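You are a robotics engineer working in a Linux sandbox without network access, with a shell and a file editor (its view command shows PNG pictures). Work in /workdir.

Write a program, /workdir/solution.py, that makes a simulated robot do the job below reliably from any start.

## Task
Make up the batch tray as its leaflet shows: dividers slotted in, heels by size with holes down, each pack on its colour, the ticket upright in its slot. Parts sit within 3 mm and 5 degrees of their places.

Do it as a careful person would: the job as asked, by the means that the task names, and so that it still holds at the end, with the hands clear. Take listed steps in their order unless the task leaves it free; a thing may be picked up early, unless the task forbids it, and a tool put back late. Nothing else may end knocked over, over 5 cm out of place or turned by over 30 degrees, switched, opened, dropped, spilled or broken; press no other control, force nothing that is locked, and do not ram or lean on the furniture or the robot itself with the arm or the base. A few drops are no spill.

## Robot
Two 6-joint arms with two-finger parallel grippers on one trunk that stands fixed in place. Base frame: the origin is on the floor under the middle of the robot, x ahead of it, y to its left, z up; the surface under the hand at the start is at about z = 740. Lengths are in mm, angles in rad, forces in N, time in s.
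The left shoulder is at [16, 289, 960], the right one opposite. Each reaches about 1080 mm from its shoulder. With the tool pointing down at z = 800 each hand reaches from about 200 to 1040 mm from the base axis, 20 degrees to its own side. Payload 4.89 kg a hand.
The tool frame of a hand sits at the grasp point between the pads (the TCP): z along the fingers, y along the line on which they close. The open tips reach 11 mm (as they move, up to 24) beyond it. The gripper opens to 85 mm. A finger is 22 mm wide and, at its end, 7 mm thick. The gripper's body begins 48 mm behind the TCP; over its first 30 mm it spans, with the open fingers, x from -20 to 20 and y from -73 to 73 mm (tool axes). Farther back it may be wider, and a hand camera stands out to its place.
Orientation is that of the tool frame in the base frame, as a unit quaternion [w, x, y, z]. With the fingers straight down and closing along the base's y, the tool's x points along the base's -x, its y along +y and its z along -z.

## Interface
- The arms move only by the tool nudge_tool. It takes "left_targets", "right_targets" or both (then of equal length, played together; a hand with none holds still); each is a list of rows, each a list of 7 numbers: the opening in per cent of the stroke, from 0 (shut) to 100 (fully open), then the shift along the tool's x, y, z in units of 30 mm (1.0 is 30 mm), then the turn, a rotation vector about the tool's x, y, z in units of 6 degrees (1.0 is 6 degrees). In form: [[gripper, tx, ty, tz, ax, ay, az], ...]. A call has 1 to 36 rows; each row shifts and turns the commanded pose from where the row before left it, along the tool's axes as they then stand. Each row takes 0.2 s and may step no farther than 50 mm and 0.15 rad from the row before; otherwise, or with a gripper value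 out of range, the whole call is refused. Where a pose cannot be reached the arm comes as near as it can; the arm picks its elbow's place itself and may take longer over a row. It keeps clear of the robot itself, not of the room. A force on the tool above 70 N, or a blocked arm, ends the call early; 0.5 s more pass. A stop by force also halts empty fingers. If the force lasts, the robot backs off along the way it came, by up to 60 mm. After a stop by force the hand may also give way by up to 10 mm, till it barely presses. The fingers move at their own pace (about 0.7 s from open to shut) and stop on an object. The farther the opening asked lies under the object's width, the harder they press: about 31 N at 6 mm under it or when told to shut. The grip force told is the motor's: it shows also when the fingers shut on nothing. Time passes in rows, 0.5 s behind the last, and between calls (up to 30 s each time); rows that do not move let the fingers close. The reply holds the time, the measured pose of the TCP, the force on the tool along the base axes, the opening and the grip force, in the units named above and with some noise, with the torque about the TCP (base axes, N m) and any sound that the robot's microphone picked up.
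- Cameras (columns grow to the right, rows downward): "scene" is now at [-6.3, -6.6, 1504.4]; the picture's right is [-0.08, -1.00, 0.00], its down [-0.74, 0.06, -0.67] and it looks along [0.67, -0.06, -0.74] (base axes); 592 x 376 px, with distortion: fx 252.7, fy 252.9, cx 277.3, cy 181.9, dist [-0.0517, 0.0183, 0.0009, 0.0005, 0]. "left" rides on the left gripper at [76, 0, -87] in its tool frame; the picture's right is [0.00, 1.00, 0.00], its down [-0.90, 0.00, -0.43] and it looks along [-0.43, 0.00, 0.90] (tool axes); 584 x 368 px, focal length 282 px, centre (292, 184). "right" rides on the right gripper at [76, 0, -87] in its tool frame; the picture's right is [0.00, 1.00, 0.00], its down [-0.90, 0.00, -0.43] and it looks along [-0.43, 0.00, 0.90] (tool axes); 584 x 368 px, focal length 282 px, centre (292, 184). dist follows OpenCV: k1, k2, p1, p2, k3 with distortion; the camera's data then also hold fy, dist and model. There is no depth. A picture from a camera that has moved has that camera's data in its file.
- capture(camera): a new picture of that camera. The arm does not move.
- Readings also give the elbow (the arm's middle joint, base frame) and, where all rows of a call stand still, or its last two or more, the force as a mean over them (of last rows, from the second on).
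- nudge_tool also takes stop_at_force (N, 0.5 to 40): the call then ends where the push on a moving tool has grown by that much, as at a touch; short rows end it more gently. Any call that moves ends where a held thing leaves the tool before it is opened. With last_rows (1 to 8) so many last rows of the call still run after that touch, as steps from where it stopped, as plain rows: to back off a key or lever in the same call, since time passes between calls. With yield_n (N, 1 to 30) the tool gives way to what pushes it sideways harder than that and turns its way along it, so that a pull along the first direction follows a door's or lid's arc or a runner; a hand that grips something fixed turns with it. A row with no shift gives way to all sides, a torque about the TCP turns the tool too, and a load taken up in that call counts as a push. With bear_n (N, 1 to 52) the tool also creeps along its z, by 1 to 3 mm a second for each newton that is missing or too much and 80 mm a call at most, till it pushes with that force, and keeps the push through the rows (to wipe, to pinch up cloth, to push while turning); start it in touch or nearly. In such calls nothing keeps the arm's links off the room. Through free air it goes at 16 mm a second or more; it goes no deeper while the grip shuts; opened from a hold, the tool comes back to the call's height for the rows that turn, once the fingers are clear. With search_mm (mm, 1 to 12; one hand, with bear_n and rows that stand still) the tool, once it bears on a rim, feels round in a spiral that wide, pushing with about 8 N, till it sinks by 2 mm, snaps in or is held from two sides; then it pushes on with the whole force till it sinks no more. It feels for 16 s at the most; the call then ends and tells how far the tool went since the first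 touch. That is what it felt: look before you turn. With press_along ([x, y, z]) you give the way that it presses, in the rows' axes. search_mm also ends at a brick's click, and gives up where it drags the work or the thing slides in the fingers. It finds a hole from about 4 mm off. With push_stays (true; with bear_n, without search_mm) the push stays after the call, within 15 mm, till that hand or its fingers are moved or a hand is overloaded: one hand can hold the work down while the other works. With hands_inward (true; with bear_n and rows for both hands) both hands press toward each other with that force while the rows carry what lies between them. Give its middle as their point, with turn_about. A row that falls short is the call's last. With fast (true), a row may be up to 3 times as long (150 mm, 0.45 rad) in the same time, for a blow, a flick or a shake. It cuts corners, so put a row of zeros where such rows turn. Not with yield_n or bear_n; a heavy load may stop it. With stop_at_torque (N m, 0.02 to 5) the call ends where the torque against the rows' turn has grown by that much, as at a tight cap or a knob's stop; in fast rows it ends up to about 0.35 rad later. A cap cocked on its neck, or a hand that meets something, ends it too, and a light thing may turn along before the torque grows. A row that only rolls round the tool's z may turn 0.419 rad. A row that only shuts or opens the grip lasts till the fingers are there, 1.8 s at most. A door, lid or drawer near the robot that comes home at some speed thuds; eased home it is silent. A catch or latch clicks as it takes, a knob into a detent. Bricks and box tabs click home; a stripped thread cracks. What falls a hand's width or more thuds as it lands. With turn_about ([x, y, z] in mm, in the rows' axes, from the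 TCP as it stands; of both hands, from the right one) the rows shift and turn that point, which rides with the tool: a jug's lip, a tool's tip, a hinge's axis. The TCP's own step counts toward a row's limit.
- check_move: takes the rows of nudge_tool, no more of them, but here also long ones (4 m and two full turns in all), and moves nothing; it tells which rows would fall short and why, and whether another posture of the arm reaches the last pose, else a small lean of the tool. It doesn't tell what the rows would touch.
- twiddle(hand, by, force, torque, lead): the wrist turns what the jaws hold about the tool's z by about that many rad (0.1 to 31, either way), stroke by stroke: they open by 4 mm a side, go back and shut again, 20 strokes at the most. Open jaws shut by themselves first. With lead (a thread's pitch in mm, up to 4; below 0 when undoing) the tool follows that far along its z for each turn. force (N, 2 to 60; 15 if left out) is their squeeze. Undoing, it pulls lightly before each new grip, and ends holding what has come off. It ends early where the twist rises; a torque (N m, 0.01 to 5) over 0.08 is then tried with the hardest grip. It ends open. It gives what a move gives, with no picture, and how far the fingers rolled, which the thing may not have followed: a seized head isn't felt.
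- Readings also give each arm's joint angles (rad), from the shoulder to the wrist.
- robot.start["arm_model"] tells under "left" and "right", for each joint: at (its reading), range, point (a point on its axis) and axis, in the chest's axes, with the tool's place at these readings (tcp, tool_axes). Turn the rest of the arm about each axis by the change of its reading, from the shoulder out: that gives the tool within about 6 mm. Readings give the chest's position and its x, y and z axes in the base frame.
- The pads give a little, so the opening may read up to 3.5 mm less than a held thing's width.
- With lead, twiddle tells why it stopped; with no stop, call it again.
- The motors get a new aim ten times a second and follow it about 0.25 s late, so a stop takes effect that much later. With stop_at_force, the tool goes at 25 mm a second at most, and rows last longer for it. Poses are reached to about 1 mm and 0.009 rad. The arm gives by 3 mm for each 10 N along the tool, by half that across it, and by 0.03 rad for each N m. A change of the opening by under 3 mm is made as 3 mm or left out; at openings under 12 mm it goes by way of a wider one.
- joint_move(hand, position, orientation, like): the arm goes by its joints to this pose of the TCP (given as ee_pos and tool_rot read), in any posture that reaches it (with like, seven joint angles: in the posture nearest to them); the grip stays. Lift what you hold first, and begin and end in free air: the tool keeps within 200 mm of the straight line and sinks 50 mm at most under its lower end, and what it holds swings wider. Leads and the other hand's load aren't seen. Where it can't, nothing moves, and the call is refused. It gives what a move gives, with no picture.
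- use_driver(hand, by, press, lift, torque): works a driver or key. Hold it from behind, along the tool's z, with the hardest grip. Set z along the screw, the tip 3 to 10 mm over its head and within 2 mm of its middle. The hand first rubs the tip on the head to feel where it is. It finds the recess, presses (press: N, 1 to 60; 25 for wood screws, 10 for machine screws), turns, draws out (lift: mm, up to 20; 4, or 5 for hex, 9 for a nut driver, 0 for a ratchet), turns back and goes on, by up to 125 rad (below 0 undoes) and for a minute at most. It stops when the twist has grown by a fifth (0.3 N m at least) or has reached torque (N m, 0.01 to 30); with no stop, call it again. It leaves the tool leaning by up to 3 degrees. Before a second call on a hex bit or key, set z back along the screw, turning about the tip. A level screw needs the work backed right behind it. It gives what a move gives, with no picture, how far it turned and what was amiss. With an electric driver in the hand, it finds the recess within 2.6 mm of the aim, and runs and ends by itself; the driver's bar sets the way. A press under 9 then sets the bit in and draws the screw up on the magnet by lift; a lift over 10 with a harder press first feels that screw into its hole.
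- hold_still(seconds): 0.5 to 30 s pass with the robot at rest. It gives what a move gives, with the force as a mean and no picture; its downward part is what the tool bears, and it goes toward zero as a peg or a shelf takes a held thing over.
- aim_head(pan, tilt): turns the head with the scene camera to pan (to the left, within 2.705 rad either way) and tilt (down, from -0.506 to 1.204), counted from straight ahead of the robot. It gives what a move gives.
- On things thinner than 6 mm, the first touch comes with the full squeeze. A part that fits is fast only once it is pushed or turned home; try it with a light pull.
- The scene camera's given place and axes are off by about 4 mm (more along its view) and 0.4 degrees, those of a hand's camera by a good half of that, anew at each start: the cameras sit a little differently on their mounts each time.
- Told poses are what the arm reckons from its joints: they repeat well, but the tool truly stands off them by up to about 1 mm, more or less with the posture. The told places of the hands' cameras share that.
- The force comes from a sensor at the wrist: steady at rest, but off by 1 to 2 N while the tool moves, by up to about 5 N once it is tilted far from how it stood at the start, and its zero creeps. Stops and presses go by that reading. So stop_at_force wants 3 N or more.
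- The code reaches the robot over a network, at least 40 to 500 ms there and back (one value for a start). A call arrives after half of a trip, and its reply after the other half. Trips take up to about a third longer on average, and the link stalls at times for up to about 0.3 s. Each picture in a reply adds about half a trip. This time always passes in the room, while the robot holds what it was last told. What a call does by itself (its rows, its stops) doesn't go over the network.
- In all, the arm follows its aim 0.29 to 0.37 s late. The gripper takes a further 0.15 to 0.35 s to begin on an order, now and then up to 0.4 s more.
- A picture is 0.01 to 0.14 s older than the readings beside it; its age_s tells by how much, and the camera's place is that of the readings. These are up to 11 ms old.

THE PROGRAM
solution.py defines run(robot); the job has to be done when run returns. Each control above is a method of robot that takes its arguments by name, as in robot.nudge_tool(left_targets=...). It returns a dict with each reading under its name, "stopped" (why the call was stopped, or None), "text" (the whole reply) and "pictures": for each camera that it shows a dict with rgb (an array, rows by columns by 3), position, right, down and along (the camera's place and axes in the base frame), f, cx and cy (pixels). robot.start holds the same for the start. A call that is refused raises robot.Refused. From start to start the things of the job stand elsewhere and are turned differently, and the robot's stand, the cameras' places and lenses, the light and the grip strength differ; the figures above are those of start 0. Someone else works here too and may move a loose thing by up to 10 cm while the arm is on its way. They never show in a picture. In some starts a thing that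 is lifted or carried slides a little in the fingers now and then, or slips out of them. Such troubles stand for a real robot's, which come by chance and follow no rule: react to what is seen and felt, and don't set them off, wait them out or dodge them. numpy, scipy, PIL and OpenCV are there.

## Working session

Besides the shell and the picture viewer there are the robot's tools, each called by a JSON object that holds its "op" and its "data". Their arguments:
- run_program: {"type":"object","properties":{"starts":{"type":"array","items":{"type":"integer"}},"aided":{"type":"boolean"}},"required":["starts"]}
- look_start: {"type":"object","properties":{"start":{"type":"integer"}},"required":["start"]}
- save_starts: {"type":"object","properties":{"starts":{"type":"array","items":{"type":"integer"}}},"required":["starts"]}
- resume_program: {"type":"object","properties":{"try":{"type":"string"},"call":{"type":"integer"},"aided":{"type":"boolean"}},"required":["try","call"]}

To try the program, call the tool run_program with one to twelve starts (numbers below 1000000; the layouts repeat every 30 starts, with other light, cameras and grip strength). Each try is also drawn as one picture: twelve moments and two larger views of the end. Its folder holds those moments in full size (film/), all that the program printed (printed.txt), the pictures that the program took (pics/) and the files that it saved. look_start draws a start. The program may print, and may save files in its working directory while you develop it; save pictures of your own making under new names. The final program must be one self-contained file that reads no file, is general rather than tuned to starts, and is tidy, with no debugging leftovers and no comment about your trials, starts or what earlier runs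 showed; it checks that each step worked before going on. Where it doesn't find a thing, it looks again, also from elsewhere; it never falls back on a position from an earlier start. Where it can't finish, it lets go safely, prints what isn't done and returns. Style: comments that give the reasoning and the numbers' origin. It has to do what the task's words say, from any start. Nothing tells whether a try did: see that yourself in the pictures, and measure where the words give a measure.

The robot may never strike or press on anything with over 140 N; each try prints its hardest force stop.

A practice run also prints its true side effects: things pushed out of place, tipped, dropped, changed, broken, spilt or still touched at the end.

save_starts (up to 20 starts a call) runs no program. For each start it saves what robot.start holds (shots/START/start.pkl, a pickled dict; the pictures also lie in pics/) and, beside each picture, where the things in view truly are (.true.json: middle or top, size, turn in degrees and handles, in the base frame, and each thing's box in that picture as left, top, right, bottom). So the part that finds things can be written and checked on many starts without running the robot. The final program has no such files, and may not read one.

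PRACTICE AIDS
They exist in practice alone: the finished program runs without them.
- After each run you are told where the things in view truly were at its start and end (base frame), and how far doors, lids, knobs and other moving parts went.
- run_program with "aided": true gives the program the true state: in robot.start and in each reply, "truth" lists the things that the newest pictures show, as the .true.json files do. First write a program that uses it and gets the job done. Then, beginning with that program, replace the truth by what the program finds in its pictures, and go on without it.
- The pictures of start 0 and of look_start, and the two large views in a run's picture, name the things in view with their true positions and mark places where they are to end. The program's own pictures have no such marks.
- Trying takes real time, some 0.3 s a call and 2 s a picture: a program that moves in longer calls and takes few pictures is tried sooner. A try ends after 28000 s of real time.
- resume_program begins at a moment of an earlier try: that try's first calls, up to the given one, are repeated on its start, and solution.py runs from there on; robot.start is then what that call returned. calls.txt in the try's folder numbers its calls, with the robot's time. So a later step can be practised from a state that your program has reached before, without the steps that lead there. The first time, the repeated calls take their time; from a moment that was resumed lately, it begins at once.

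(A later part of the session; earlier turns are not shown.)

```bash
cd /workdir && cat src/3_vision.py
```

```text
# ----------------------------------------------------------------------------------- vision

def tip_reach(opening):
    """How far the finger tips stand beyond the TCP: they swing on 57.5 mm links."""
    return np.sqrt(57.5 ** 2 - (opening / 2 - 5.5) ** 2) - 33.0


def finger_bodies(opening):
    """Convex pieces of both fingers in the tool frame: pad, its backing and the linkage."""
    y, tip = opening / 2, tip_reach(opening)
    finger = [corners((-11, 11), (y, y + 7), (tip - 38, tip)),
              np.r_[corners((-8, 8), (y + 7,), (tip - 42, tip - 5)), corners((-8, 8), (y + 13.5,), (tip - 42, tip - 9))],
              np.r_[corners((-15, 15), (y, y + 33), (tip - 41,)), corners((-20, 20), (7, 70), (-72,))]]
    return finger + [piece * (1, -1, 1) for piece in finger]


HAND_BODIES = [np.r_[corners((-20, 20), (-20, 20), (-48,)), corners((-56, 42), (-72, 72), (-80, -95)),
                     corners((-56, 56), (-56, 56), (-300,))],
               corners((40, 100), (-24, 24), (-80, -130))]


class View:
    """A hand camera's picture, with its place and the parts of it that hands and loads hide."""

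    def __init__(self, hand, picture, mount):
        axes = np.column_stack([picture["right"], picture["down"], picture["along"]])
        self.told = frame(picture["position"], Rotation.from_matrix(axes).as_rotvec())
        self.hand, self.mount = hand, mount
        self.f = picture["f"]
        # The given centre counts from the picture's corner, the arrays from the first pixel's middle.
        self.centre = np.array([picture["cx"], picture["cy"]]) - 0.5
        self.image = cv2.GaussianBlur(np.asarray(picture["rgb"], np.float32), (0, 0), 0.6)
        self.free = np.zeros(self.image.shape[:2], np.uint8)
        self.free[3:-3, 3:-3] = 1
        # Most of a picture is plain, so the median step between pixels tells the grain.
        self.grain = 1.0 + 2.0 * np.median(np.abs(self.image[:, 2:] - self.image[:, :-2]))

    @property
    def pose(self):
        return self.told @ frame(self.mount[:3], self.mount[3:])

    def project(self, points):
        local = apply(inverse(self.pose), points)
        return local[..., :2] / np.maximum(local[..., 2:], 5.0) * self.f + self.centre, local

    def rays(self, pixels):
        """For each pixel, the step along its ray that goes 1 mm deeper into the picture."""
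        level = (pixels - self.centre) / self.f
        return np.concatenate([level, np.ones_like(level[..., :1])], -1) @ self.pose[:3, :3].T

    def paint(self, mask, points, value, margin):
        pixels, local = self.project(points)
        if local[:, 2].max() > 20:
            hull = cv2.convexHull(np.round(pixels).astype(np.int32))
            cv2.fillConvexPoly(mask, hull, value)
            cv2.polylines(mask, [hull], True, value, 2 * margin)

    def hide(self, points, margin=3):
        self.paint(self.free, points, 0, margin)

    def sample(self, pixels, source=None):
        pixels = pixels.astype(np.float32)
        return cv2.remap(self.image if source is None else source, pixels[..., 0], pixels[..., 1],
                         cv2.INTER_LINEAR)

    def shows(self, points):
        return self.sample(self.project(points)[0][None], self.free)[0] > 0

    def colours(self, points):
        pixels = self.project(points)[0][None]
        return self.sample(pixels)[0][self.sample(pixels, self.free)[0] > 0]

    def plan(self, grid):
        """The picture redrawn on a level grid of points, and where that is not hidden."""
        pixels, local = self.project(grid)
        cell = np.linalg.norm(grid[0, 1] - grid[0, 0]) * self.f / max(np.median(local[..., 2]), 50)
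        smooth = cv2.GaussianBlur(self.image, (0, 0), max(0.3, 0.4 * cell))
        return self.sample(pixels, smooth), self.sample(pixels, self.free) > 0


class Match:
    """Where a model's visible edges show in a picture, looking up to reach mm to either side.

    Per point: off, how far beside it the edge lies (px); clear, how plain that edge is (0 to 1);
    scale, the size of a millimetre (px); by_pose and by_mount, how the point moves across its edge
    with the thing's pose and with the camera's.
    """

    def __init__(self, view, model, pose, reach):
        points = apply(pose, model.points)
        pixels, local = view.project(points)
        tangent = view.project(points + model.tangents @ pose[:3, :3].T)[0] - pixels
        scale = view.f / np.maximum(local[:, 2], 5.0)
        length = np.linalg.norm(tangent, axis=1)
        self.seen = seen = (view.shows(points) & (length > 0.25 * scale)
                            & model.in_sight(apply(inverse(pose), view.pose[:3, 3])))
        self.reach, self.scale, self.kinds = reach, scale[seen], model.kinds[seen]
        local, tangent = local[seen], tangent[seen] / length[seen, None]
        normal = tangent[:, ::-1] * (1, -1)
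        self.off = self.clear = np.zeros(0)
        if seen.any():
            self.off, self.clear = self.search(view, pixels[seen], tangent, normal)
        in_camera = np.c_[normal, -np.sum(normal * local[:, :2], 1) / local[:, 2]] * self.scale[:, None]
        in_thing = in_camera @ view.pose[:3, :3].T @ pose[:3, :3]
        self.by_pose = np.c_[in_thing, np.cross(model.points[seen], in_thing)]
        self.by_mount = -np.c_[in_camera, np.cross(local, in_camera)]

    def search(self, view, pixels, tangent, normal):
        span = max(2.5, self.reach * np.median(self.scale))
        steps = np.arange(-np.ceil(2 * span) - 3, np.ceil(2 * span) + 4) / 2     # half pixels
        across = pixels[:, None] + normal[:, None] * steps[:, None]
        profile = sum(view.sample(across + k * tangent[:, None]) for k in (-1, 0, 1)) / 3
        # The colour that shows a step best counts: where red and green are burnt out, blue may not be.
        rise = profile[:, 5:-1] - profile[:, 1:-5]
        dip = (profile[:, 6:] + profile[:, :-6] - 2 * profile[:, 3:-3]).mean(2)
        kinds, steps = self.kinds[:, None], steps[3:-3]
        response = np.select([kinds == LINE, kinds == OUTLINE], [dip, np.abs(rise).max(2)], rise.max(2))

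        middle = response[:, 1:-1]
        peak = (middle >= response[:, :-2]) & (middle > response[:, 2:])
        peak &= view.sample(across[:, 4:-4], view.free) > 0
        merit = np.sqrt(np.maximum(middle, 0)) * peak * np.exp(-0.5 * (steps[1:-1] / span) ** 2)
        row, best = np.arange(len(merit)), merit.argmax(1) + 1
        before, top, after = (response[row, best + k] for k in (-1, 0, 1))
        off = steps[best] + 0.25 * (before - after) / np.minimum(before - 2 * top + after, -1e-6)
        found = merit.max(1) > 0
        return off * found, found * top ** 2 / (top ** 2 + (1.5 * view.grain) ** 2)

    def weights(self):
        """For least squares: a plain edge is good to half a pixel, and far ones are likely strays."""
        width = np.maximum(0.6, 0.5 * self.reach * self.scale)
        return (self.kinds != ABSENT) * self.clear / (1 + (self.off / width) ** 2) ** 2 / 0.5 ** 2


def agreement(views, model, pose, least=0.3):
    """The share of the visible edges that lie within 0.8 mm or 0.8 px; 0 if too few are in view."""
    hits, count, seen = 0.0, 0, False
    for view in views:
        match = Match(view, model, pose, 2.5)
        hit = match.clear * (np.abs(match.off) < 0.8 * np.maximum(1, match.scale))
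        hits += np.sum(np.where(match.kinds == ABSENT, -2, 1) * hit)
        count += np.sum(match.kinds != ABSENT)
        seen |= match.seen
    return float(hits / count) if np.mean(seen) >= least and count else 0.0


def gauss_newton(terms, spread, state):
    """One step for unknowns now at state, each expected within its spread of zero (0 holds it fast)."""
    matrix, pull = np.eye(len(spread)), -state / np.where(spread > 0, spread, np.inf)
    for match, slope in terms:
        slope, weights = slope * spread, match.weights()
        matrix += slope.T @ (slope * weights[:, None])
        pull += slope.T @ (weights * match.off)
    return np.linalg.solve(matrix, pull) * spread


LYING = (30, 30, 0, 0, 0, 0.5)      # a thing on level ground can only shift and turn
STANDING = (30, 30, 0, 0.05, 0, 0.5)        # the ticket may also lean by some 4 degrees in its stand
TUMBLED = (10, 10, 10, 0.3, 0.3, 0.3)


def fit(views, model, pose, spread=LYING, reaches=(5, 3, 2, 1, 1), least=0.3):
    """Move a model onto its edges in the pictures. Returns the agreement and the pose."""
    moved = np.zeros(6)
    for reach in reaches:
        matches = [Match(view, model, pose, reach) for view in views]
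        step = gauss_newton([(match, match.by_pose) for match in matches], np.array(spread, float), moved)
        pose, moved = pose @ frame(step[:3], step[3:]), moved + step
    return agreement(views, model, pose, least), pose


def best_fit(views, model, poses, **options):
    return max((fit(views, model, pose, **options) for pose in poses), key=lambda result: result[0],
               default=(0.0, None))


def calibrate(views, model, pose):
    """Correct both cameras' mounts on pictures of one thing from many sides. Returns its pose.

    The task gives a mount as off by some 2 mm, more along its view, and 0.25 degrees. The arm's own
    error, about 0.4 mm, differs with the posture, so each picture gets a small correction of its own.
    """
    mount, arm = (2, 2, 3.5, 0.005, 0.005, 0.005), (0.4, 0.4, 0.4, 0.0007, 0.0007, 0.0007)
    spread = np.concatenate([LYING, mount, mount] + [arm] * len(views))
    state = np.zeros((3 + len(views), 6))
    for reach in (8, 6, 4, 3, 2, 1, 1, 1):
        terms = []
        for index, view in enumerate(views):
            rows = [1 + HANDS.index(view.hand), 3 + index]
            view.mount = state[rows].sum(0)
            match = Match(view, model, pose, reach)
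            slope = np.zeros((len(match.off),) + state.shape)
            slope[:, 0], slope[:, rows] = match.by_pose, match.by_mount[:, None]
            terms.append((match, slope.reshape(-1, state.size)))
        step = gauss_newton(terms, spread, state.ravel()).reshape(-1, 6)
        pose, state = pose @ frame(step[0, :3], step[0, 3:]), state + step
    return pose, dict(zip(HANDS, state[1:3]))


def level_grid(centre, half, cell, z):
    xs, ys = (np.arange(c - h, c + h + cell / 2, cell) for c, h in zip(centre, np.broadcast_to(half, 2)))
    return np.stack(np.broadcast_arrays(xs[None], ys[:, None], float(z)), -1)


def edge_field(views, grid):
    """Direction of the edges on a level, as a doubled angle so that bright and dark sides count alike."""
    field, count = np.zeros(grid.shape[:2] + (2,), np.float32), np.zeros(grid.shape[:2], np.float32)
    for view in views:
        image, free = view.plan(grid)
        free = ndimage.binary_erosion(free)
        gx, gy = cv2.Sobel(image, -1, 1, 0) / 4, cv2.Sobel(image, -1, 0, 1) / 4
        energy = (gx * gx + gy * gy).sum(2) + 3 * (2.5 * view.grain) ** 2
        field += np.stack([(gx * gx - gy * gy).sum(2), 2 * (gx * gy).sum(2)], -1) * (free / energy)[..., None]
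        count += free
    return cv2.GaussianBlur(field / np.maximum(count, 1)[..., None], (0, 0), 0.7)


class Sweep:
    """Tries models at every place within half of centre, on the pictures' edges redrawn layer by layer."""

    LAYER, DIRECTIONS = 3.0, 12

    def __init__(self, views, centre, half, radius, cell=2.0):
        self.views, self.cell, self.border = views, cell, int(radius / cell) + 2
        self.grid = level_grid(centre, np.add(half, self.border * cell), cell, BENCH)
        self.centre, self.half, self.layers = centre, half, {}

    def covers(self, point):
        return bool(np.all(np.abs(point[:2] - self.centre[:2]) < self.half))

    def layer(self, index):
        """For each direction, how well an edge that way fits at each place of a layer."""
        if index not in self.layers:
            field = edge_field(self.views, self.grid + (0, 0, index * self.LAYER))
            angles = np.linspace(0, 2 * np.pi, self.DIRECTIONS, endpoint=False)
            self.layers[index] = [-field @ np.float32([np.cos(angle), np.sin(angle)]) for angle in angles]
        return self.layers[index]

    def likeliest(self, model, stance, yaws, count, most_points=70):
        """The best places and yaws for a model at the height and tilt of stance, as (score, pose)."""
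        # An edge that stands upright has no direction on a layer.
        some = np.flatnonzero(np.abs(model.tangents @ stance[2, :3]) < 0.9)
        some = some[::len(some) // most_points + 1]
        height, width = np.subtract(self.grid.shape[:2], 2 * self.border)
        best, best_yaw = np.full((height, width), -np.inf, np.float32), np.zeros((height, width))
        for yaw in yaws:
            pose = flat(0, 0, -BENCH, yaw) @ stance
            spots = np.round(apply(pose, model.points[some]) / (self.cell, self.cell, self.LAYER)).astype(int)
            tx, ty, _ = pose[:3, :3] @ model.tangents[some].T
            # Where there must be no edge, one counts against the place: half a turn of the doubled angle.
            turns = np.arctan2(ty, tx) / np.pi + (model.kinds[some] == ABSENT) / 2
            directions = np.round(turns * self.DIRECTIONS).astype(int) % self.DIRECTIONS
            score = np.zeros_like(best)
            for (x, y, z), direction in zip((spots + (self.border, self.border, 0)).tolist(), directions):
                score += self.layer(z)[direction][y:y + height, x:x + width]
            best_yaw[score > best] = yaw
            np.maximum(score, best, out=best)
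        rows, columns = np.nonzero(best == ndimage.maximum_filter(best, int(14 / self.cell) | 1))
        order = np.argsort(-best[rows, columns])[:count]
        return [(best[row, column] / len(spots),
                 flat(*self.grid[row + self.border, column + self.border, :2], 0, best_yaw[row, column]) @ stance)
                for row, column in zip(rows[order], columns[order])]


def yellowness(view):
    """Green over blue against the bench, which fills most of a picture and so tells the camera's colour cast."""
    red, green, blue = np.moveaxis(view.image + 5, 2, 0)
    ratio = green / blue / np.median((green / blue)[view.free > 0])
    return np.where((green > 0.75 * red) & (view.free > 0), ratio, np.float32(1))


def yellow_spots(views, heights):
    """Where yellow patches no larger than the ticket lie, if their middles are at those heights over the bench."""
    spots = {}
    for view in views:
        yellow = yellowness(view)
        for least in (1.4, 1.7, 2.0):       # how yellow it looks depends on the light
            _, _, boxes, middles = cv2.connectedComponentsWithStats((yellow > least).astype(np.uint8))
            for (_, _, width, height, area), ray in zip(boxes[1:], view.rays(middles[1:])):
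                for z in heights:
                    depth = (BENCH + z - view.pose[2, 3]) / min(ray[2], -1e-3)
                    pixel = depth / view.f
                    if 25 < max(width, height) * pixel < 110 and area * pixel ** 2 > 250:
                        spot = view.pose[:3, 3] + depth * ray
                        spots[tuple(np.round(spot / 7))] = spot
    return list(spots.values())


def yellow_cards(views, spots):
    """For each spot, how the ticket would best lie there to be yellow within its outline and not round it."""
    length, _, height = TICKET_SIZE
    ring = along(np.array([(-1, 0, -1), (1, 0, -1), (1, 0, 1), (-1, 0, 1), (-1, 0, -1)], float), 0.4)[0]
    points = np.r_[ring * (length / 2 - 5, 0, height / 2 - 5), ring * (length / 2 + 5, 0, height / 2 + 5)]
    turns = Rotation.from_euler("ZXY", list(itertools.product(range(0, 360, 15), range(0, 91, 15), range(0, 180, 15))),
                                degrees=True)
    turned = np.einsum("tij,pj->tpi", turns.as_matrix(), points)
    masks, found = [np.clip((yellowness(view) - 1.2) / 0.4, 0, 1) for view in views], []
    for spot in spots:
        seen = np.mean([view.sample(view.project(turned + spot)[0], mask) for view, mask in zip(views, masks)], 0)
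        scores = seen[:, :len(ring)].mean(1) - seen[:, len(ring):].mean(1)
        found += [(scores[k], frame(spot, turns[k].as_rotvec()) @ inverse(TICKET.middle))
                  for k in np.argsort(-scores)[:4] if scores[k] > 0.2]
    return found
```

```bash
cd /workdir && cat src/4_arms.py src/5_scene.py
```

```text
# ------------------------------------------------------------------------------------- arms

STROKE = 85.0
DOWN = frame(turn=(0, np.pi, 0))        # fingers down, the camera toward -x
CAMERA_IN_TOOL = np.array([76.0, 0.0, -87.9])
CAMERA_TILT = 25.5 * DEG
# From robot.start["arm_model"]: where each arm's first axis stands, its two long links, how far the
# wrist lies to the side of them and ahead of them, and the length from the wrist to the TCP.
ARM_BASE = (60.0, 420.0, 960.0)
UPPER_ARM, FOREARM = 425.0, 392.0
WRIST_ASIDE, WRIST_AHEAD, TOOL_LENGTH = 134.0, 100.0, 242.0
ROLL_LIMIT = 3.054


class Trouble(Exception):
    """A step did not work."""


class Dropped(Trouble):
    def __init__(self, point):
        super().__init__("the part has left the fingers")
        self.point = point


class Posture:
    """How an arm stands, elbow up, with its tool at a pose."""

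    def __init__(self, hand, pose):
        base, axis = np.multiply(ARM_BASE, (1, SIDE[hand], 1)), pose[:3, 2]
        wrist = pose[:3, 3] - TOOL_LENGTH * axis
        self.radius = np.linalg.norm((wrist - base)[:2])
        self.heading = (np.arctan2(*(wrist - base)[1::-1])
                        + SIDE[hand] * np.arcsin(min(1.0, WRIST_ASIDE / self.radius)))
        aside = np.array([-np.sin(self.heading), np.cos(self.heading), 0])
        ahead = np.cross(axis, aside)
        ahead /= np.linalg.norm(ahead)
        knuckle = wrist - WRIST_AHEAD * ahead
        forearm_end = knuckle + SIDE[hand] * WRIST_ASIDE * aside
        self.stretch = np.linalg.norm(forearm_end - base)
        self.roll = np.arctan2(np.cross(ahead, pose[:3, 0]) @ axis, -ahead @ pose[:3, 0])
        line = (forearm_end - base) / self.stretch
        along = (UPPER_ARM ** 2 - FOREARM ** 2 + self.stretch ** 2) / (2 * self.stretch)
        elbow = base + along * line + np.sqrt(max(0, UPPER_ARM ** 2 - along ** 2)) * np.cross(line, aside)
        hand_points = apply(pose, [(0, 0, 0), (0, 0, -80), (0, 0, -160), CAMERA_IN_TOOL])
        self.skeleton = np.r_[hand_points, [wrist, knuckle], np.linspace(forearm_end, elbow, 5)]

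    def possible(self, spare=0.0):
        """With a little in hand at full stretch and at the wrist's stop, and not folded onto itself."""
        return (self.stretch < UPPER_ARM + FOREARM - 6 - spare and abs(self.roll) < ROLL_LIMIT - 0.06
                and self.radius > 280)


def lean_and_yaw(pose):
    """A tool's turn as a yaw about the vertical, followed by a lean about a level axis."""
    axis = np.cross((0, 0, -1), pose[:3, 2])
    sine = np.linalg.norm(axis)
    lean = axis * np.arctan2(sine, -pose[2, 2]) / max(sine, 1e-9)
    return lean, yaw_of(frame(turn=-lean) @ pose @ DOWN)


def path(hand, start, goal, step, turn):
    """Poses along the straight line to goal. The yaw goes the way round that the wrist allows."""
    (lean0, yaw0), (lean1, yaw1) = lean_and_yaw(start), lean_and_yaw(goal)
    a, b = Posture(hand, start), Posture(hand, goal)
    swing = b.roll - a.roll + b.heading - a.heading
    swing += wrap(yaw1 - yaw0 - swing)
    shift = goal[:3, 3] - start[:3, 3]
    count = int(max(np.linalg.norm(shift) / step, (abs(swing) + np.linalg.norm(lean1 - lean0)) / turn)) + 1
    return [frame(start[:3, 3] + t * shift, lean0 + t * (lean1 - lean0)) @ flat(0, 0, 0, yaw0 + t * swing) @ DOWN
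            for t in np.arange(1, count + 1) / count]


def camera_at(position, yaw, pitch):
    """The tool pose that puts the hand camera there, looking pitch ahead of straight down."""
    return flat(*position, yaw) @ pitched(CAMERA_TILT - pitch) @ DOWN @ frame(-CAMERA_IN_TOOL)


def camera_on(target, reach, yaw, slant):
    """Look at target from reach away, slant off the vertical. It shows above the fingers in the picture."""
    ray = np.array([np.sin(slant) * np.cos(yaw), np.sin(slant) * np.sin(yaw), -np.cos(slant)])
    return camera_at(target - reach * ray, yaw, slant + 10 * DEG)


class Arms:
    """Moves the hands to poses in the base frame and takes their pictures."""

    def __init__(self, robot):
        self.robot, self.reading = robot, robot.start
        self.aim = {hand: self.pose(hand) for hand in HANDS}    # where nudge_tool's next rows start from
        self.opening = {hand: STROKE for hand in HANDS}
        self.load = {hand: None for hand in HANDS}      # the width of what a hand holds
        self.mount = {hand: np.zeros(6) for hand in HANDS}

    def pose(self, hand):
        w, x, y, z = self.reading[f"{hand}_tool_rot"]
        return frame(self.reading[f"{hand}_ee_pos"], Rotation.from_quat([x, y, z, w]).as_rotvec())

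    def width(self, hand):
        return self.reading[f"{hand}_gripper_width"]

    def play(self, poses, **options):
        """Run each hand through its list of poses. Returns why that was stopped, if it was."""
        count = max(map(len, poses.values()))
        rows = {}
        for hand, way in poses.items():
            way = [self.aim[hand]] + way + way[-1:] * (count - len(way))
            steps = [offset(a, b) / np.repeat([30, 6 * DEG], 3) for a, b in zip(way, way[1:])]
            rows[hand] = [[100 * self.opening[hand] / STROKE] + step.tolist() for step in steps]
        for first in range(0, count, 36):
            try:
                self.reading = self.robot.nudge_tool(
                    **{f"{hand}_targets": rows[hand][first:first + 36] for hand in rows}, **options)
            except self.robot.Refused as refusal:
                self.aim = {hand: self.pose(hand) for hand in HANDS}
                raise Trouble(f"a move was refused ({refusal})") from None
            if self.reading["stopped"]:
                break
        for hand, way in poses.items():
            # A pose is reached to about a millimetre, so a reading only pulls the reckoned aim part of
            # the way. After a stop, or where the arm fell short, the reading is all there is.
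            miss = offset(way[-1], self.pose(hand))
            lost = (self.reading["stopped"] or "bear_n" in options
                    or np.linalg.norm(miss[:3]) > 4 or np.linalg.norm(miss[3:]) > 2 * DEG)
            miss *= 1.0 if lost else 0.0 if options else 0.3
            self.aim[hand] = way[-1] @ frame(miss[:3], miss[3:])
        for hand in HANDS:
            if self.load[hand] and not self.grips(hand, self.load[hand]):
                self.load[hand] = None
                raise Dropped(self.pose(hand)[:3, 3])
        return self.reading["stopped"]

    def grips(self, hand, width):
        """Empty fingers go on to the opening asked, 7 mm under the width; on a thing they stop at most 3.5 mm under it."""
        stop = self.reading["stopped"] or ""
        return max(0.7, width - 5) < self.width(hand) < width + 3 and not ("left the tool" in stop and f"{hand} hand" in stop)

    def move(self, hand, *goals, step=45.0, turn=0.14, **options):
        way = []
        for goal in goals:
            way += path(hand, way[-1] if way else self.aim[hand], goal, step, turn)
        return self.play({hand: way}, **options)

    def move_both(self, goals):
        return self.play({hand: path(hand, self.aim[hand], goal, 45.0, 0.14) for hand, goal in goals.items()})

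    def grip(self, hand, opening):
        """Set the fingers and wait for them."""
        self.opening[hand] = float(np.clip(opening, 0, STROKE))
        self.play({hand: [self.aim[hand]] * 3})

    def shut_on(self, hand, width):
        """Grip a thing of that width with the full squeeze. Returns whether it is there."""
        self.grip(hand, width - 7)
        if self.grips(hand, width):
            self.load[hand] = self.width(hand)
        return bool(self.load[hand])

    def let_go(self, hand, margin):
        width, self.load[hand] = self.load[hand] or self.width(hand), None
        self.grip(hand, width + margin)

    def view(self, hand):
        view = View(hand, self.robot.capture(camera=hand)["pictures"][hand], self.mount[hand])
        for other in HANDS:
            for body in finger_bodies(self.width(other)) + (HAND_BODIES if other != hand else []):
                view.hide(apply(self.pose(other), body))
        return view


# ------------------------------------------------------------------------------------ scene

SURE = 0.68         # a thing's own model agrees by 0.8 to 1, one of the next size by 0.6 at most
YAW_STEP = {"heel": 15 * DEG, "pack": 6 * DEG, "divider": 2 * DEG}      # 4 to 7 mm at the ends


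class Relief:
    """Heights over the bench, on a grid of cell mm."""

    ORIGIN, EXTENT = np.array([200.0, -800.0]), np.array([1100, 1600])

    def __init__(self, cell=1):
        self.cell, self.heights = cell, np.zeros(self.EXTENT[::-1] // cell, np.uint8)

    def draw(self, tops):
        """Add things by their upper outlines, each a millimetre wider for the error of sight and hand."""
        for top in sorted(tops, key=lambda top: top[:, 2].max()):
            polygon = [np.round((top[:, :2] - self.ORIGIN) * 16).astype(np.int32)]
            height = int(max(0, round(top[:, 2].max() - BENCH)))
            cv2.fillPoly(self.heights, polygon, height, shift=4)
            cv2.polylines(self.heights, polygon, True, height, 2, shift=4)
        return self

    def depths(self, points):
        """How far under the surface each point lies."""
        cells = np.round((points[:, :2] - self.ORIGIN) / self.cell).astype(int)
        column, row = np.clip(cells, 0, self.EXTENT // self.cell - 1).T
        return BENCH + self.heights[row, column] - points[:, 2]

    def lift_needed(self, pose, points):
        return float(self.depths(apply(pose, points)).max())


class Surroundings(Relief):
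    """The things that are no part of the job, as far as pictures from several sides can tell.

    Where a pixel shows the bench or a known thing, its whole ray is free of them. What no picture
    clears that way, and has more of the same under it, is taken for solid.
    """

    def __init__(self, views, known):
        super().__init__(cell=4)
        masks = [self.bench_pixels(view, known) for view in views]
        grid = level_grid(self.ORIGIN + (self.EXTENT - self.cell) / 2, (self.EXTENT - self.cell) / 2, self.cell, BENCH)

        def cleared(height):
            return np.any([view.sample(view.project(grid + (0, 0, height))[0], mask) for view, mask in zip(views, masks)], 0)

        # The bench's front edge is where its colour begins, going away from the robot.
        middle = np.abs(grid[:, 0, 1]) < 400
        bench = ndimage.binary_opening(cleared(0)[middle], np.ones((3, 5)))
        self.edge = stats.siegelslopes(grid[0, bench.argmax(1), 0] - self.cell / 2, grid[middle, 0, 1])
        solid = ndimage.binary_opening(~cleared(4) & (self.inland(grid) > 20))
        # Low down it may overhang its foot by up to 28 mm, as a label does that sticks out of a printer.
        within = ndimage.distance_transform_edt(~solid) * self.cell <= 28
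        for height in range(4, 255, 10):
            unseen = ~cleared(height)
            solid = ndimage.binary_dilation(solid, iterations=2, mask=unseen & within & (height < 100)) & unseen
            self.heights[solid] = min(255, height + 8)

    @staticmethod
    def bench_pixels(view, known):
        """Wood, tape and board are about as warm in colour as the bench; steel, plastic and paper are not."""
        usual = np.median(view.colours(level_grid((700, 0), (200, 520), 10, BENCH).reshape(-1, 3)), 0)
        red, green, blue = np.moveaxis(np.log((cv2.GaussianBlur(view.image, (0, 0), 0.8) + 8) / (usual + 8)), 2, 0)
        mask = ((red - blue > -0.2) & (red - green < 0.2)).astype(np.uint8)
        for points in known:
            view.paint(mask, points, 1, margin=4)
        # The drawings on the leaflets have the same colours, but they are islands.
        _, labels, boxes, _ = cv2.connectedComponentsWithStats(cv2.erode(mask & view.free, np.ones((3, 3))))
        return ((labels > 0) & (boxes[labels, 4] > 5000)).astype(np.uint8)

    def inland(self, points):
        """How far behind the bench's front edge points lie."""
        slope, start = self.edge
        return points[..., 0] - start - slope * points[..., 1]

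    def doubt(self, pose, points):
        """The share of the points that may be in a strange thing."""
        points = apply(pose, points)
        return float(np.mean(self.depths(points) > np.maximum(0, BENCH + 1 - points[:, 2])))


class Part:
    def __init__(self, kind):
        self.kind = kind
        self.pose = None        # while it is in a hand or has to be looked for
        self.near = None        # a point near which to look for it
        self.home = None        # where it last stood in its holder or lay on the bench
        self.shunned = []       # tool poses at which the hand met something on the way to it
        self.slides = 0         # how often it has been slid since it was last lifted
        self.ruled_out = []     # points round which it was looked for in vain

    def lose(self, near):
        self.pose, self.near = None, near


class Scene:
    """What is known of the things on the bench."""

    def __init__(self, tray):
        self.tray, self.rack, self.stand, self.surroundings = tray, None, None, None
        kinds = 2 * list(DIVIDERS.values()) + 2 * HEELS + PACKS + [TICKET]
        self.parts = [Part(kind) for kind in kinds]

    def over_tray(self, pose):
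        x, y = (inverse(self.tray) @ pose)[:2, 3]
        return abs(x) < INSIDE[0] + WALL and -INSIDE[1] - WALL < y < TICKET_SLOT[1] + 4

    def known(self, without=None):
        return [part for part in self.parts if part.pose is not None and part is not without]

    def contents(self):
        return [part for part in self.known() if self.over_tray(part.pose)]

    def tray_model(self):
        return tray_model([(part.kind, inverse(self.tray) @ part.pose) for part in self.contents()])

    def move_tray(self, tray):
        for part in self.contents():
            part.pose = tray @ inverse(self.tray) @ part.pose
        self.tray = tray

    def settle(self, part, pose):
        """Note where a part is. If it stands as it did at first, its holder is there too."""
        part.pose, part.ruled_out = pose, []
        if is_level(pose) and abs(pose[2, 3] - BENCH - part.kind.rest) < 1 and not self.over_tray(pose):
            part.home = pose
            if part.kind is TICKET:
                self.stand = raised(pose, -TICKET_IN_STAND)

    def tops(self, without=None):
        """The upper outlines of all known things but one."""
        x, y = INSIDE
        tray = [(rectangle(x, y), FLOOR), (rectangle(38.5, 7) + TICKET_SLOT, RIM)]
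        for way in (1, -1):
            tray += [(rectangle(WALL / 2, y + WALL) + (way * (x + WALL / 2), 0), RIM),
                     (rectangle(x, WALL / 2) + (0, way * (y + WALL / 2)), RIM)]
            # The ribs that hold the dividers' ends.
            tray += [(rectangle(6.4, 2.7) + (slot, way * (y - 2.7)), RIM) for slot in SHORT_SLOTS]
            tray += [(rectangle(2.7, 6.4) + (way * (x - 2.7), slot), RIM) for slot in LONG_SLOTS]
        rack = [(rectangle(12, 55) + (95, 0), 15), (rectangle(12, 55) - (95, 0), 15), (rectangle(83, 8), 5)]
        stand = [(rectangle(30, 20), 8), (rectangle(22, 7), 22)]
        tops = [apply(pose, at_height(*shape)) for pose, shapes in ((self.tray, tray), (self.rack, rack), (self.stand, stand))
                if pose is not None for shape in shapes]
        for part in self.known(without):
            heights = np.linspace(part.kind.height, 0, 1 if is_level(part.pose) else 8)
            tops += [apply(part.pose, at_height(part.kind.outline, z)) for z in heights]
        return tops

    def relief(self, without=None):
        return Relief().draw(self.tops(without))

    def resting_places(self, part):
        """Level spots with room all round, on the bench or on the tray's floor, where a part can wait."""
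        if part.kind is TICKET:
            return []
        relief, outline = self.relief(without=part), grown(part.kind.outline, 5.0)
        ring = along(np.r_[outline, outline[:1]], 3.0)[0]
        room = at_height(np.r_[ring, ring / 2], 0)
        columns = HEEL_COLUMNS + (0, 45, PACK_COLUMN, 119) + tuple(way * x for x in range(220, 420, 45) for way in (1, -1))
        places = []
        for x, y, yaw in itertools.product(columns, (-78, 0, 78, 195), np.arange(0, 360, 45) * DEG):
            pose = self.tray @ flat(x, y, 0, yaw)
            points = apply(pose, room)
            ground = relief.depths(points)
            if (np.ptp(ground) < 0.5 and ground.max() < FLOOR + 0.5 and self.surroundings.inland(points).min() > 10
                    and not self.surroundings.doubt(pose, room)):
                places.append(raised(pose, ground.max()))
        return places

    # ---- finding parts in pictures

    def best_sighting(self, part, views, poses, **options):
        """The best fit from those starting poses that is no other known part and no drawing on a leaflet."""
        kind, best = part.kind, (0.0, None)
        taken = [(other.pose @ other.kind.middle)[:2, 3] for other in self.known(without=part)]
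        taken += [point[:2] for point in part.ruled_out]
        for pose in poses:
            score, pose = fit(views, kind.model(pose), pose, least=0.5, **options)
            if (score > best[0] and all(np.linalg.norm((pose @ kind.middle)[:2, 3] - point) > 10 for point in taken)
                    and not (self.surroundings and self.surroundings.doubt(pose, kind.body) > 0.6)):
                best = (score, pose)
        return best

    def find_upright(self, part, sweep):
        """Look for a part that stands on the bench or in its holder as at first, or on the tray's floor."""
        kind, views = part.kind, sweep.views
        if kind is TICKET:
            spots = [spot for spot in yellow_spots(views, [kind.rest + 32]) if sweep.covers(spot)]
            # It is the same on both faces, so half a turn covers all ways for it to stand.
            edges = sweep.likeliest(kind.upright, frame((0, 0, BENCH + kind.rest)), np.arange(-180, 0, 6) * DEG, count=60)
            poses = [pose for _, pose in edges if any(distance(pose, frame(spot)) < 45 for spot in spots)]
            poses += [flat(x, y, BENCH + kind.rest, yaw * DEG) for x, y, _ in spots for yaw in range(-165, 0, 30)]
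            poses.append(self.tray @ PLACES[TICKET][0])
            score, pose = self.best_sighting(part, views, poses, spread=STANDING, reaches=(12, 8, 5, 3, 2, 1))
            return score, kind.straightened(pose) if score else None
        yaws, poses = np.arange(0, 2 * np.pi, YAW_STEP[kind.family]), []
        for z in {kind.rest, FLOOR}:
            poses += [pose for _, pose in sweep.likeliest(kind.upright, frame((0, 0, BENCH + z)), yaws, count=14)
                      if z == (FLOOR if self.over_tray(pose) else kind.rest)]
        return self.best_sighting(part, views, poses)

    def find_tumbled(self, part, sweep):
        """Look for a part that has fallen, and may lie aslant on other things."""
        kind, relief, found = part.kind, self.relief(without=part), []
        if kind is TICKET:
            found = yellow_cards(sweep.views, [spot for spot in yellow_spots(sweep.views, range(2, 60, 7)) if sweep.covers(spot)])
        else:
            if kind.family == "divider":        # too long to slope much along its length
                turns = [pitched(pitch * DEG) @ frame(turn=(roll * DEG, 0, 0))
                         for pitch in (0, -3, 3, -6, 6, -10, 10) for roll in (0, 90, -90, 50, -50, 130, -130)]
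            else:
                turns = [frame()] + [frame(turn=tilt * DEG * np.array([np.cos(way), np.sin(way), 0]))
                                     for tilt in (15, 30, 48) for way in np.arange(0, 360, 45) * DEG]
            yaws = np.arange(0, 2 * np.pi, YAW_STEP[kind.family])
            for turn, height in itertools.product(turns, range(1, int(RIM) + 1, 9)):
                stance = turn @ inverse(kind.middle)
                stance = raised(stance, BENCH + height - apply(stance, kind.body)[:, 2].min())
                found += sweep.likeliest(kind.model(turn), stance, yaws, count=2, most_points=45)
        # It can neither be sunk in other things nor float over them.
        poses = []
        for _, pose in sorted(found, key=lambda result: -result[0]):
            depths = relief.depths(apply(pose, kind.body))
            if np.mean(depths > 7) < 0.3 and depths.max() > -9:
                poses.append(pose)
        return self.best_sighting(part, sweep.views, poses[:50], spread=TUMBLED, reaches=(6, 4, 3, 2, 1, 1))
```

```bash
cd /workdir && cat src/6_plan.py
```

```text
# --------------------------------------------------------------------------------- planning

HOVER = 75.0        # from this far over its grasp a part lies in the middle of the hand's picture
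RELEASE = 2.0       # the fingers open this much beyond a part's width to let it go
MOST_FALL = 9.0     # where the fingers do not fit beside a heel or pack, it may be let go this far up
MOST_SLANT = 55 * DEG       # beyond this the gripper's body comes down to the bench
RELAY_POINT = (580.0, 0.0, 930.0)       # between the arms, 160 mm over the tray
RELAY_GAP = 55.0    # along a divider that both hands hold; their linkages are 40 mm wide


@functools.cache
def hand_points(opening):
    """Points all over the fingers, the gripper and its camera."""
    return np.concatenate([np.linspace(a, b, 12) for body in finger_bodies(opening) + HAND_BODIES
                           for a, b in itertools.combinations(body, 2)])


def tool_at(tips, yaw, width, lean=0.0, roll=0.0):
    """The tool's pose with the middle between its finger tips at that point."""
    return flat(*tips, yaw) @ frame(turn=(roll, 0, 0)) @ pitched(lean) @ DOWN @ frame((0, 0, -tip_reach(width)))


def hovering(tool):
    """Straight back along the fingers, which costs no reach when they lean outward."""
    return tool @ frame((0, 0, -HOVER))


# take and hold are the tool's pose in the part's frame before and after the fingers shut; gap is the
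# least room between the open fingers and the part.
Grasp = collections.namedtuple("Grasp", "price take hold width gap")
Plan = collections.namedtuple("Plan", "price hand grasp goal")
Relay = collections.namedtuple("Relay", "price hand grasp goal onward")


def by_price(options):
    return sorted(options, key=lambda option: option[0])


def pack_section(kind, x):
    """Middle, direction and width of a pack's arc at x."""
    ring = along(np.r_[kind.outline, kind.outline[:1]], 0.25)[0]
    yaw = -np.arcsin(x / 125.0)     # the radius of its middle line
    on_line = ring[np.abs(apply(inverse(flat(x, 0, 0, yaw)), at_height(ring, 0))[:, 0]) < 0.3]
    near, far = on_line[on_line[:, 1].argmin()], on_line[on_line[:, 1].argmax()]
    return *(near + far) / 2, yaw, np.linalg.norm(far - near)


def grip_spots(kind, lifting):
    """Where a part can be gripped: x, y, the direction of the pads, width, top, depth and price."""
    if kind.family == "heel":
        length, width, height = HEEL_SIZE[kind.name]
        x = HEEL_WIDEST * length - 2        # the straight flanks lie in front of the widest place
        # A heel is widest at its top, so 7 mm of it are enough, and the fingers stay out of its cell.
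        return [(x, 0, 0, width, height + HEEL_SLOPE * x, 7, 0),
                (0, 0, np.pi / 2, length, height - HEEL_SLOPE * length / 2, 5, 8)]
    if kind.family == "pack":
        # Held off its middle, it swings down by 20 degrees once it is lifted.
        return [(*pack_section(kind, x), PACK_HEIGHT, 7, abs(x) / 1.5) for x in ((0,) if lifting else (0, -28, 28))]
    if kind.family == "divider":
        # Clear of the notches, and of the long dividers that a short one crosses.
        xs = (-12, 22, -46, 56) if kind.name == "long" else (0, -16, 16, -64, 64)
        return [(x, 0, 0, DIVIDER_THICKNESS, DIVIDER_HEIGHT, 15, abs(x - xs[0]) / 4) for x in xs]
    return [(x, 0, 0, TICKET_SIZE[1], TICKET_SIZE[2], 16, abs(x) / 5) for x in (0, -18, 18)]


@functools.cache
def grasps(kind, lifting=True):
    """The ways to take a part, the plainest first.

    A lean about the line on which the fingers close gains reach and leaves the pads upright. A roll
    across it is for what cannot be reached otherwise: one finger then stands higher than the other.
    """
    found = []
    rolls = [0] if kind.family == "divider" else range(-20, 21, 4)
    spots = [spot + (3.0,) for spot in grip_spots(kind, lifting)]
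    if kind.family in ("heel", "pack"):     # for tight places: less deep, and with less room beside the part
        spots += [(*spot[:5], 4, spot[6] + 16, 1.5) for spot in grip_spots(kind, lifting)]
    for spot, flip, lean, roll in itertools.product(spots, (0, np.pi), range(-42, 43, 7), rolls):
        x, y, yaw, width, top, depth, price, gap = spot
        price += abs(lean) / 3 + abs(roll) * 2
        lean, roll = lean * DEG, roll * DEG
        step = width / 2 * np.sin(abs(roll))
        z = max(top - depth - step, 1 + 11 * np.sin(abs(lean)) + step + 7 * np.sin(abs(roll)))
        if kind is TICKET:
            # The pads tip the ticket to their own slant, over the edge of its stand's 30 mm foot.
            hold = tool_at((x, y, z), yaw + flip, width, lean)
            edge = frame((0, -15 * np.sign(roll), -kind.rest))
            take = edge @ frame(turn=(roll, 0, 0)) @ inverse(edge) @ hold
            found.append(Grasp(price, take, hold, width, 8 + (top + kind.rest) * np.sin(abs(roll))))
        elif z + step < top - 3.5:
            take = tool_at((x, y, z), yaw + flip, width, lean, roll)
            # A pack gives more on its bulging side than on its hollow one, and so moves that way in the grip.
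            hold = frame((0, -1.1, 0)) @ take if kind.family == "pack" else take
            found.append(Grasp(price, take, hold, width, gap + step))
    return by_price(found)


def edge_grasps(kind, side):
    """The ways to take a divider by its two long edges when its side +y or -y is up."""
    lying, found = kind.middle @ frame(turn=(-side * np.pi / 2, 0, 0)), []
    xs = np.linspace(-0.7, 0.7, 15) * kind.half_length
    for x, flip, lean, beyond in itertools.product(xs, (0, np.pi), (0, -12, 12, -24, 24), (3, -0.3, -1.3)):
        z = -DIVIDER_THICKNESS / 2 - beyond + 11 * np.sin(abs(lean) * DEG)
        hold = lying @ tool_at((x, 0, z), flip, DIVIDER_HEIGHT, lean * DEG)
        found.append(Grasp(abs(x) / 15 + abs(lean) / 2 + 2 * (3 - beyond), hold, hold, DIVIDER_HEIGHT, 2.5))
    return by_price(found)


def presses(kind, pose):
    """The ways to set the finger tips on a part's top to slide it: far apart if it lies level, or else together."""
    if kind.family == "heel":
        _, width, height = HEEL_SIZE[kind.name]
        top, yaw, opening = frame((0, 0, height), (0, -np.arctan(HEEL_SLOPE), 0)), 0, width - 20
    else:
        top, yaw, opening = frame((0, 3, PACK_HEIGHT)), np.pi / 2, 66
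    if not is_level(pose):
        top, opening = inverse(pose) @ flat(*(pose @ top)[:3, 3], yaw_of(pose)), 0
    found = []
    for flip, lean in itertools.product((0, np.pi), range(-42, 43, 7)):
        # A leaning finger touches with one edge of its tip.
        edge = frame((11 * np.sign(lean), 0, 0))
        hold = top @ tool_at((0, 0, 0), yaw + flip, opening, lean * DEG) @ edge
        found.append(Grasp(abs(lean) / 3, hold, hold, opening, 0))
    return by_price(found)


class Planner:
    """Chooses hand and grasp for one part among the things as they now stand. Prices are about in mm of error risked."""

    def __init__(self, scene, part):
        self.scene, self.part, self.kind = scene, part, part.kind
        self.relief = scene.relief(without=part)

    def fits(self, tool, opening):
        return self.relief.lift_needed(tool, hand_points(round(opening))) <= 0.5

    def opening(self, grasp, tool):
        """The widest opening, up to 6 mm a side more than needed, from which the fingers shut on the part alone."""
        widths = [grasp.width + 1] + [min(STROKE, grasp.width + 2 * (grasp.gap + spare)) for spare in (0, 2, 4, 6)]
        free = list(itertools.takewhile(lambda width: self.fits(tool, width), widths))[1:]
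        return min(free[::-1], key=lambda width: self.doubt(tool, width), default=None)

    def doubt(self, tool, opening):
        return self.scene.surroundings.doubt(tool, hand_points(round(opening))[::2])

    def fall(self, grasp, tool):
        return max(0.0, self.relief.lift_needed(tool, hand_points(round(grasp.width + RELEASE))))

    def risk(self, tool, opening):
        """The price of perhaps meeting a strange thing, or whatever stopped the hand before."""
        misses = [offset(tool, shunned) / np.repeat([15, 15 * DEG], 3) for shunned in self.part.shunned]
        return 200 * np.sqrt(self.doubt(tool, opening)) + sum(30 * np.exp(-miss @ miss) for miss in misses)

    @staticmethod
    def strain(hand, *tools, spare=0.0):
        """Short reaches and a wrist far from its stops leave room for corrections."""
        price = 0.0
        for tool in tools:
            if tool[2, 2] > -np.cos(MOST_SLANT) or not (posture := Posture(hand, tool)).possible(spare):
                return np.inf
            price = max(price, posture.stretch / 300 + abs(posture.roll) / 2)
        return price

    def price_to_take(self, hand, grasp, pose):
        tool = pose @ grasp.take
        price = grasp.price + self.strain(hand, tool, hovering(tool))
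        opening = self.opening(grasp, tool) if price < np.inf else None
        return price + self.risk(tool, opening) if opening else np.inf

    def price_to_put(self, hand, grasp, goal):
        tool = goal @ grasp.hold
        # In the tray the goal is still to be corrected by sight and touch, and is reached from over the rim.
        price = (self.strain(hand, tool, raised(tool, RIM + clearance(self.kind)), spare=4)
                 if self.scene.over_tray(goal) else self.strain(hand, tool, hovering(tool)))
        if price < np.inf:
            fall = self.fall(grasp, tool)
            most = MOST_FALL if self.kind.family in ("heel", "pack") else 0.5
            price += fall + self.risk(tool, grasp.width) if fall <= most else np.inf
        return price

    def onward(self, hand, grasp, goals, paid=0.0, limit=np.inf):
        """The cheapest of goals, a list of (price, pose), for a hand that holds the part; None if none is under limit."""
        best = None
        for price, goal in by_price(goals):
            if paid + price >= limit:
                break
            price += paid + self.price_to_put(hand, grasp, goal)
            if price < limit:
                best, limit = Plan(price, hand, grasp, goal), price
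        return best

    def move(self, goals):
        """The cheapest way for one hand to take the part to one of goals, or None."""
        best, limit = None, np.inf
        for grasp, hand in itertools.product(grasps(self.kind), HANDS):
            if grasp.price < limit:
                best = self.onward(hand, grasp, goals, self.price_to_take(hand, grasp, self.part.pose), limit) or best
                limit = best.price if best else limit
        return best

    def stopovers(self, goals):
        """The resting places from which one hand can go on to one of goals, with the price of that."""
        ways = (self.onward(hand, grasp, goals) for grasp, hand in itertools.product(grasps(self.kind), HANDS))
        ways = list(itertools.islice(filter(None, ways), 16))
        places = [(min((way.price + self.price_to_take(way.hand, way.grasp, place) for way in ways), default=np.inf), place)
                  for place in self.scene.resting_places(self.part)]
        return [place for place in places if place[0] < np.inf]

    def relay(self, goals):
        """For a divider on its side: one hand takes it by its edges, and the other from that one by its faces.

        A quarter turn would lay one hand on the bench. So each hand turns by an eighth, to its own side.
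        """
        side, best, limit = np.sign(self.part.pose[2, 1]), None, np.inf
        for hand, yaw in itertools.product(HANDS, (0, -25, 25)):
            way_round = 0 if side == SIDE[hand] else 180
            station = (flat(*RELAY_POINT, (way_round + yaw) * DEG) @ frame(turn=(side * np.pi / 4, 0, 0))
                       @ inverse(self.kind.middle))
            seconds = [self.onward(OTHER[hand], grasp, goals, grasp.price + self.strain(
                OTHER[hand], station @ grasp.hold, hovering(station @ grasp.hold))) for grasp in grasps(self.kind)]
            seconds = by_price(filter(None, seconds))
            for grasp in edge_grasps(self.kind, side):
                second = next((plan for plan in seconds
                               if abs(plan.grasp.hold[0, 3] - grasp.hold[0, 3]) >= RELAY_GAP), None)
                if second and grasp.price + second.price < limit:
                    price = (second.price + abs(yaw) / 10 + self.strain(hand, station @ grasp.hold)
                             + self.price_to_take(hand, grasp, self.part.pose))
                    if price < limit:
                        best, limit = Relay(price, hand, grasp, station, second), price
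        return best

    def holds(self):
        """The ways to get hold of the part without lifting it, as (price, hand, grasp).

        The finger tips' rubber holds a heel better than the wood under it does. A pack has to be gripped.
        """
        pose = self.part.pose
        if self.kind.family == "pack":
            found = [(self.price_to_take(hand, grasp, pose), hand, grasp)
                     for grasp, hand in itertools.product(grasps(self.kind, lifting=False), HANDS)]
        else:
            found = [(press.price + self.strain(hand, tool, hovering(tool), spare=4) + self.risk(tool, press.width), hand, press)
                     for press, hand in itertools.product(presses(self.kind, pose), HANDS)
                     if self.fits(tool := pose @ press.hold, press.width)]
        return by_price(hold for hold in found if hold[0] < np.inf)

    def slide(self, goal):
        """The cheapest way to slide the part to goal, or None."""
        return next((Plan(price, hand, grasp, goal) for price, hand, grasp in self.holds
                     if self.strain(hand, goal @ grasp.hold, spare=4) < np.inf
                     and self.fits(goal @ grasp.hold, grasp.width + RELEASE)), None)

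    def make_room(self):
        """For a part that the fingers cannot get round: the shortest slide to where they can, or None."""
        kind, pose = self.kind, self.part.pose
        x, y, _ = (pose @ kind.middle)[:3, 3]
        lying = flat(x, y, BENCH + FLOOR * self.scene.over_tray(pose), yaw_of(pose))

        def sunk(shift, turn):
            """How much of it would be in other things, if it lay level there."""
            return np.mean(self.relief.depths(apply(frame(shift) @ lying @ flat(0, 0, 0, turn), kind.body)) > 1)

        shifts = [(x, y, 0) for x, y in itertools.product(range(-60, 61, 4), repeat=2)]
        turns = np.array((0, 22, -22, 45, -45) if is_level(pose) else (0,)) * DEG
        moves = by_price((np.hypot(*shift[:2]) + abs(turn) / DEG / 2, np.array(shift), turn)
                         for shift, turn in itertools.product(shifts, turns))
        plain, fallback = [grasp for grasp in grasps(kind) if grasp.price < 17 and grasp.hold[2, 2] < -0.98], None
        for _, shift, turn in moves:
            if sunk(shift, turn) or max(sunk(t * shift, t * turn) for t in (0.25, 0.5, 0.75)) > sunk(0 * shift, 0) + 0.03:
                continue
            end = frame(shift) @ lying @ flat(0, 0, 0, turn)
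            goal = end @ inverse(lying) @ pose
            if self.scene.surroundings.inland(end[:3, 3]) > 30 and any(
                    self.price_to_take(hand, grasp, end) < 30 for grasp in plain for hand in HANDS):
                if plan := self.slide(goal):
                    return plan
            elif not is_level(pose):        # at least it comes to lie level
                fallback = fallback or self.slide(goal)
        return fallback


def clearance(kind):
    """How far over other things a part is carried: it may sink by 6 mm and swing by 5 degrees in the fingers."""
    return 8 + 0.1 * kind.half_length
```

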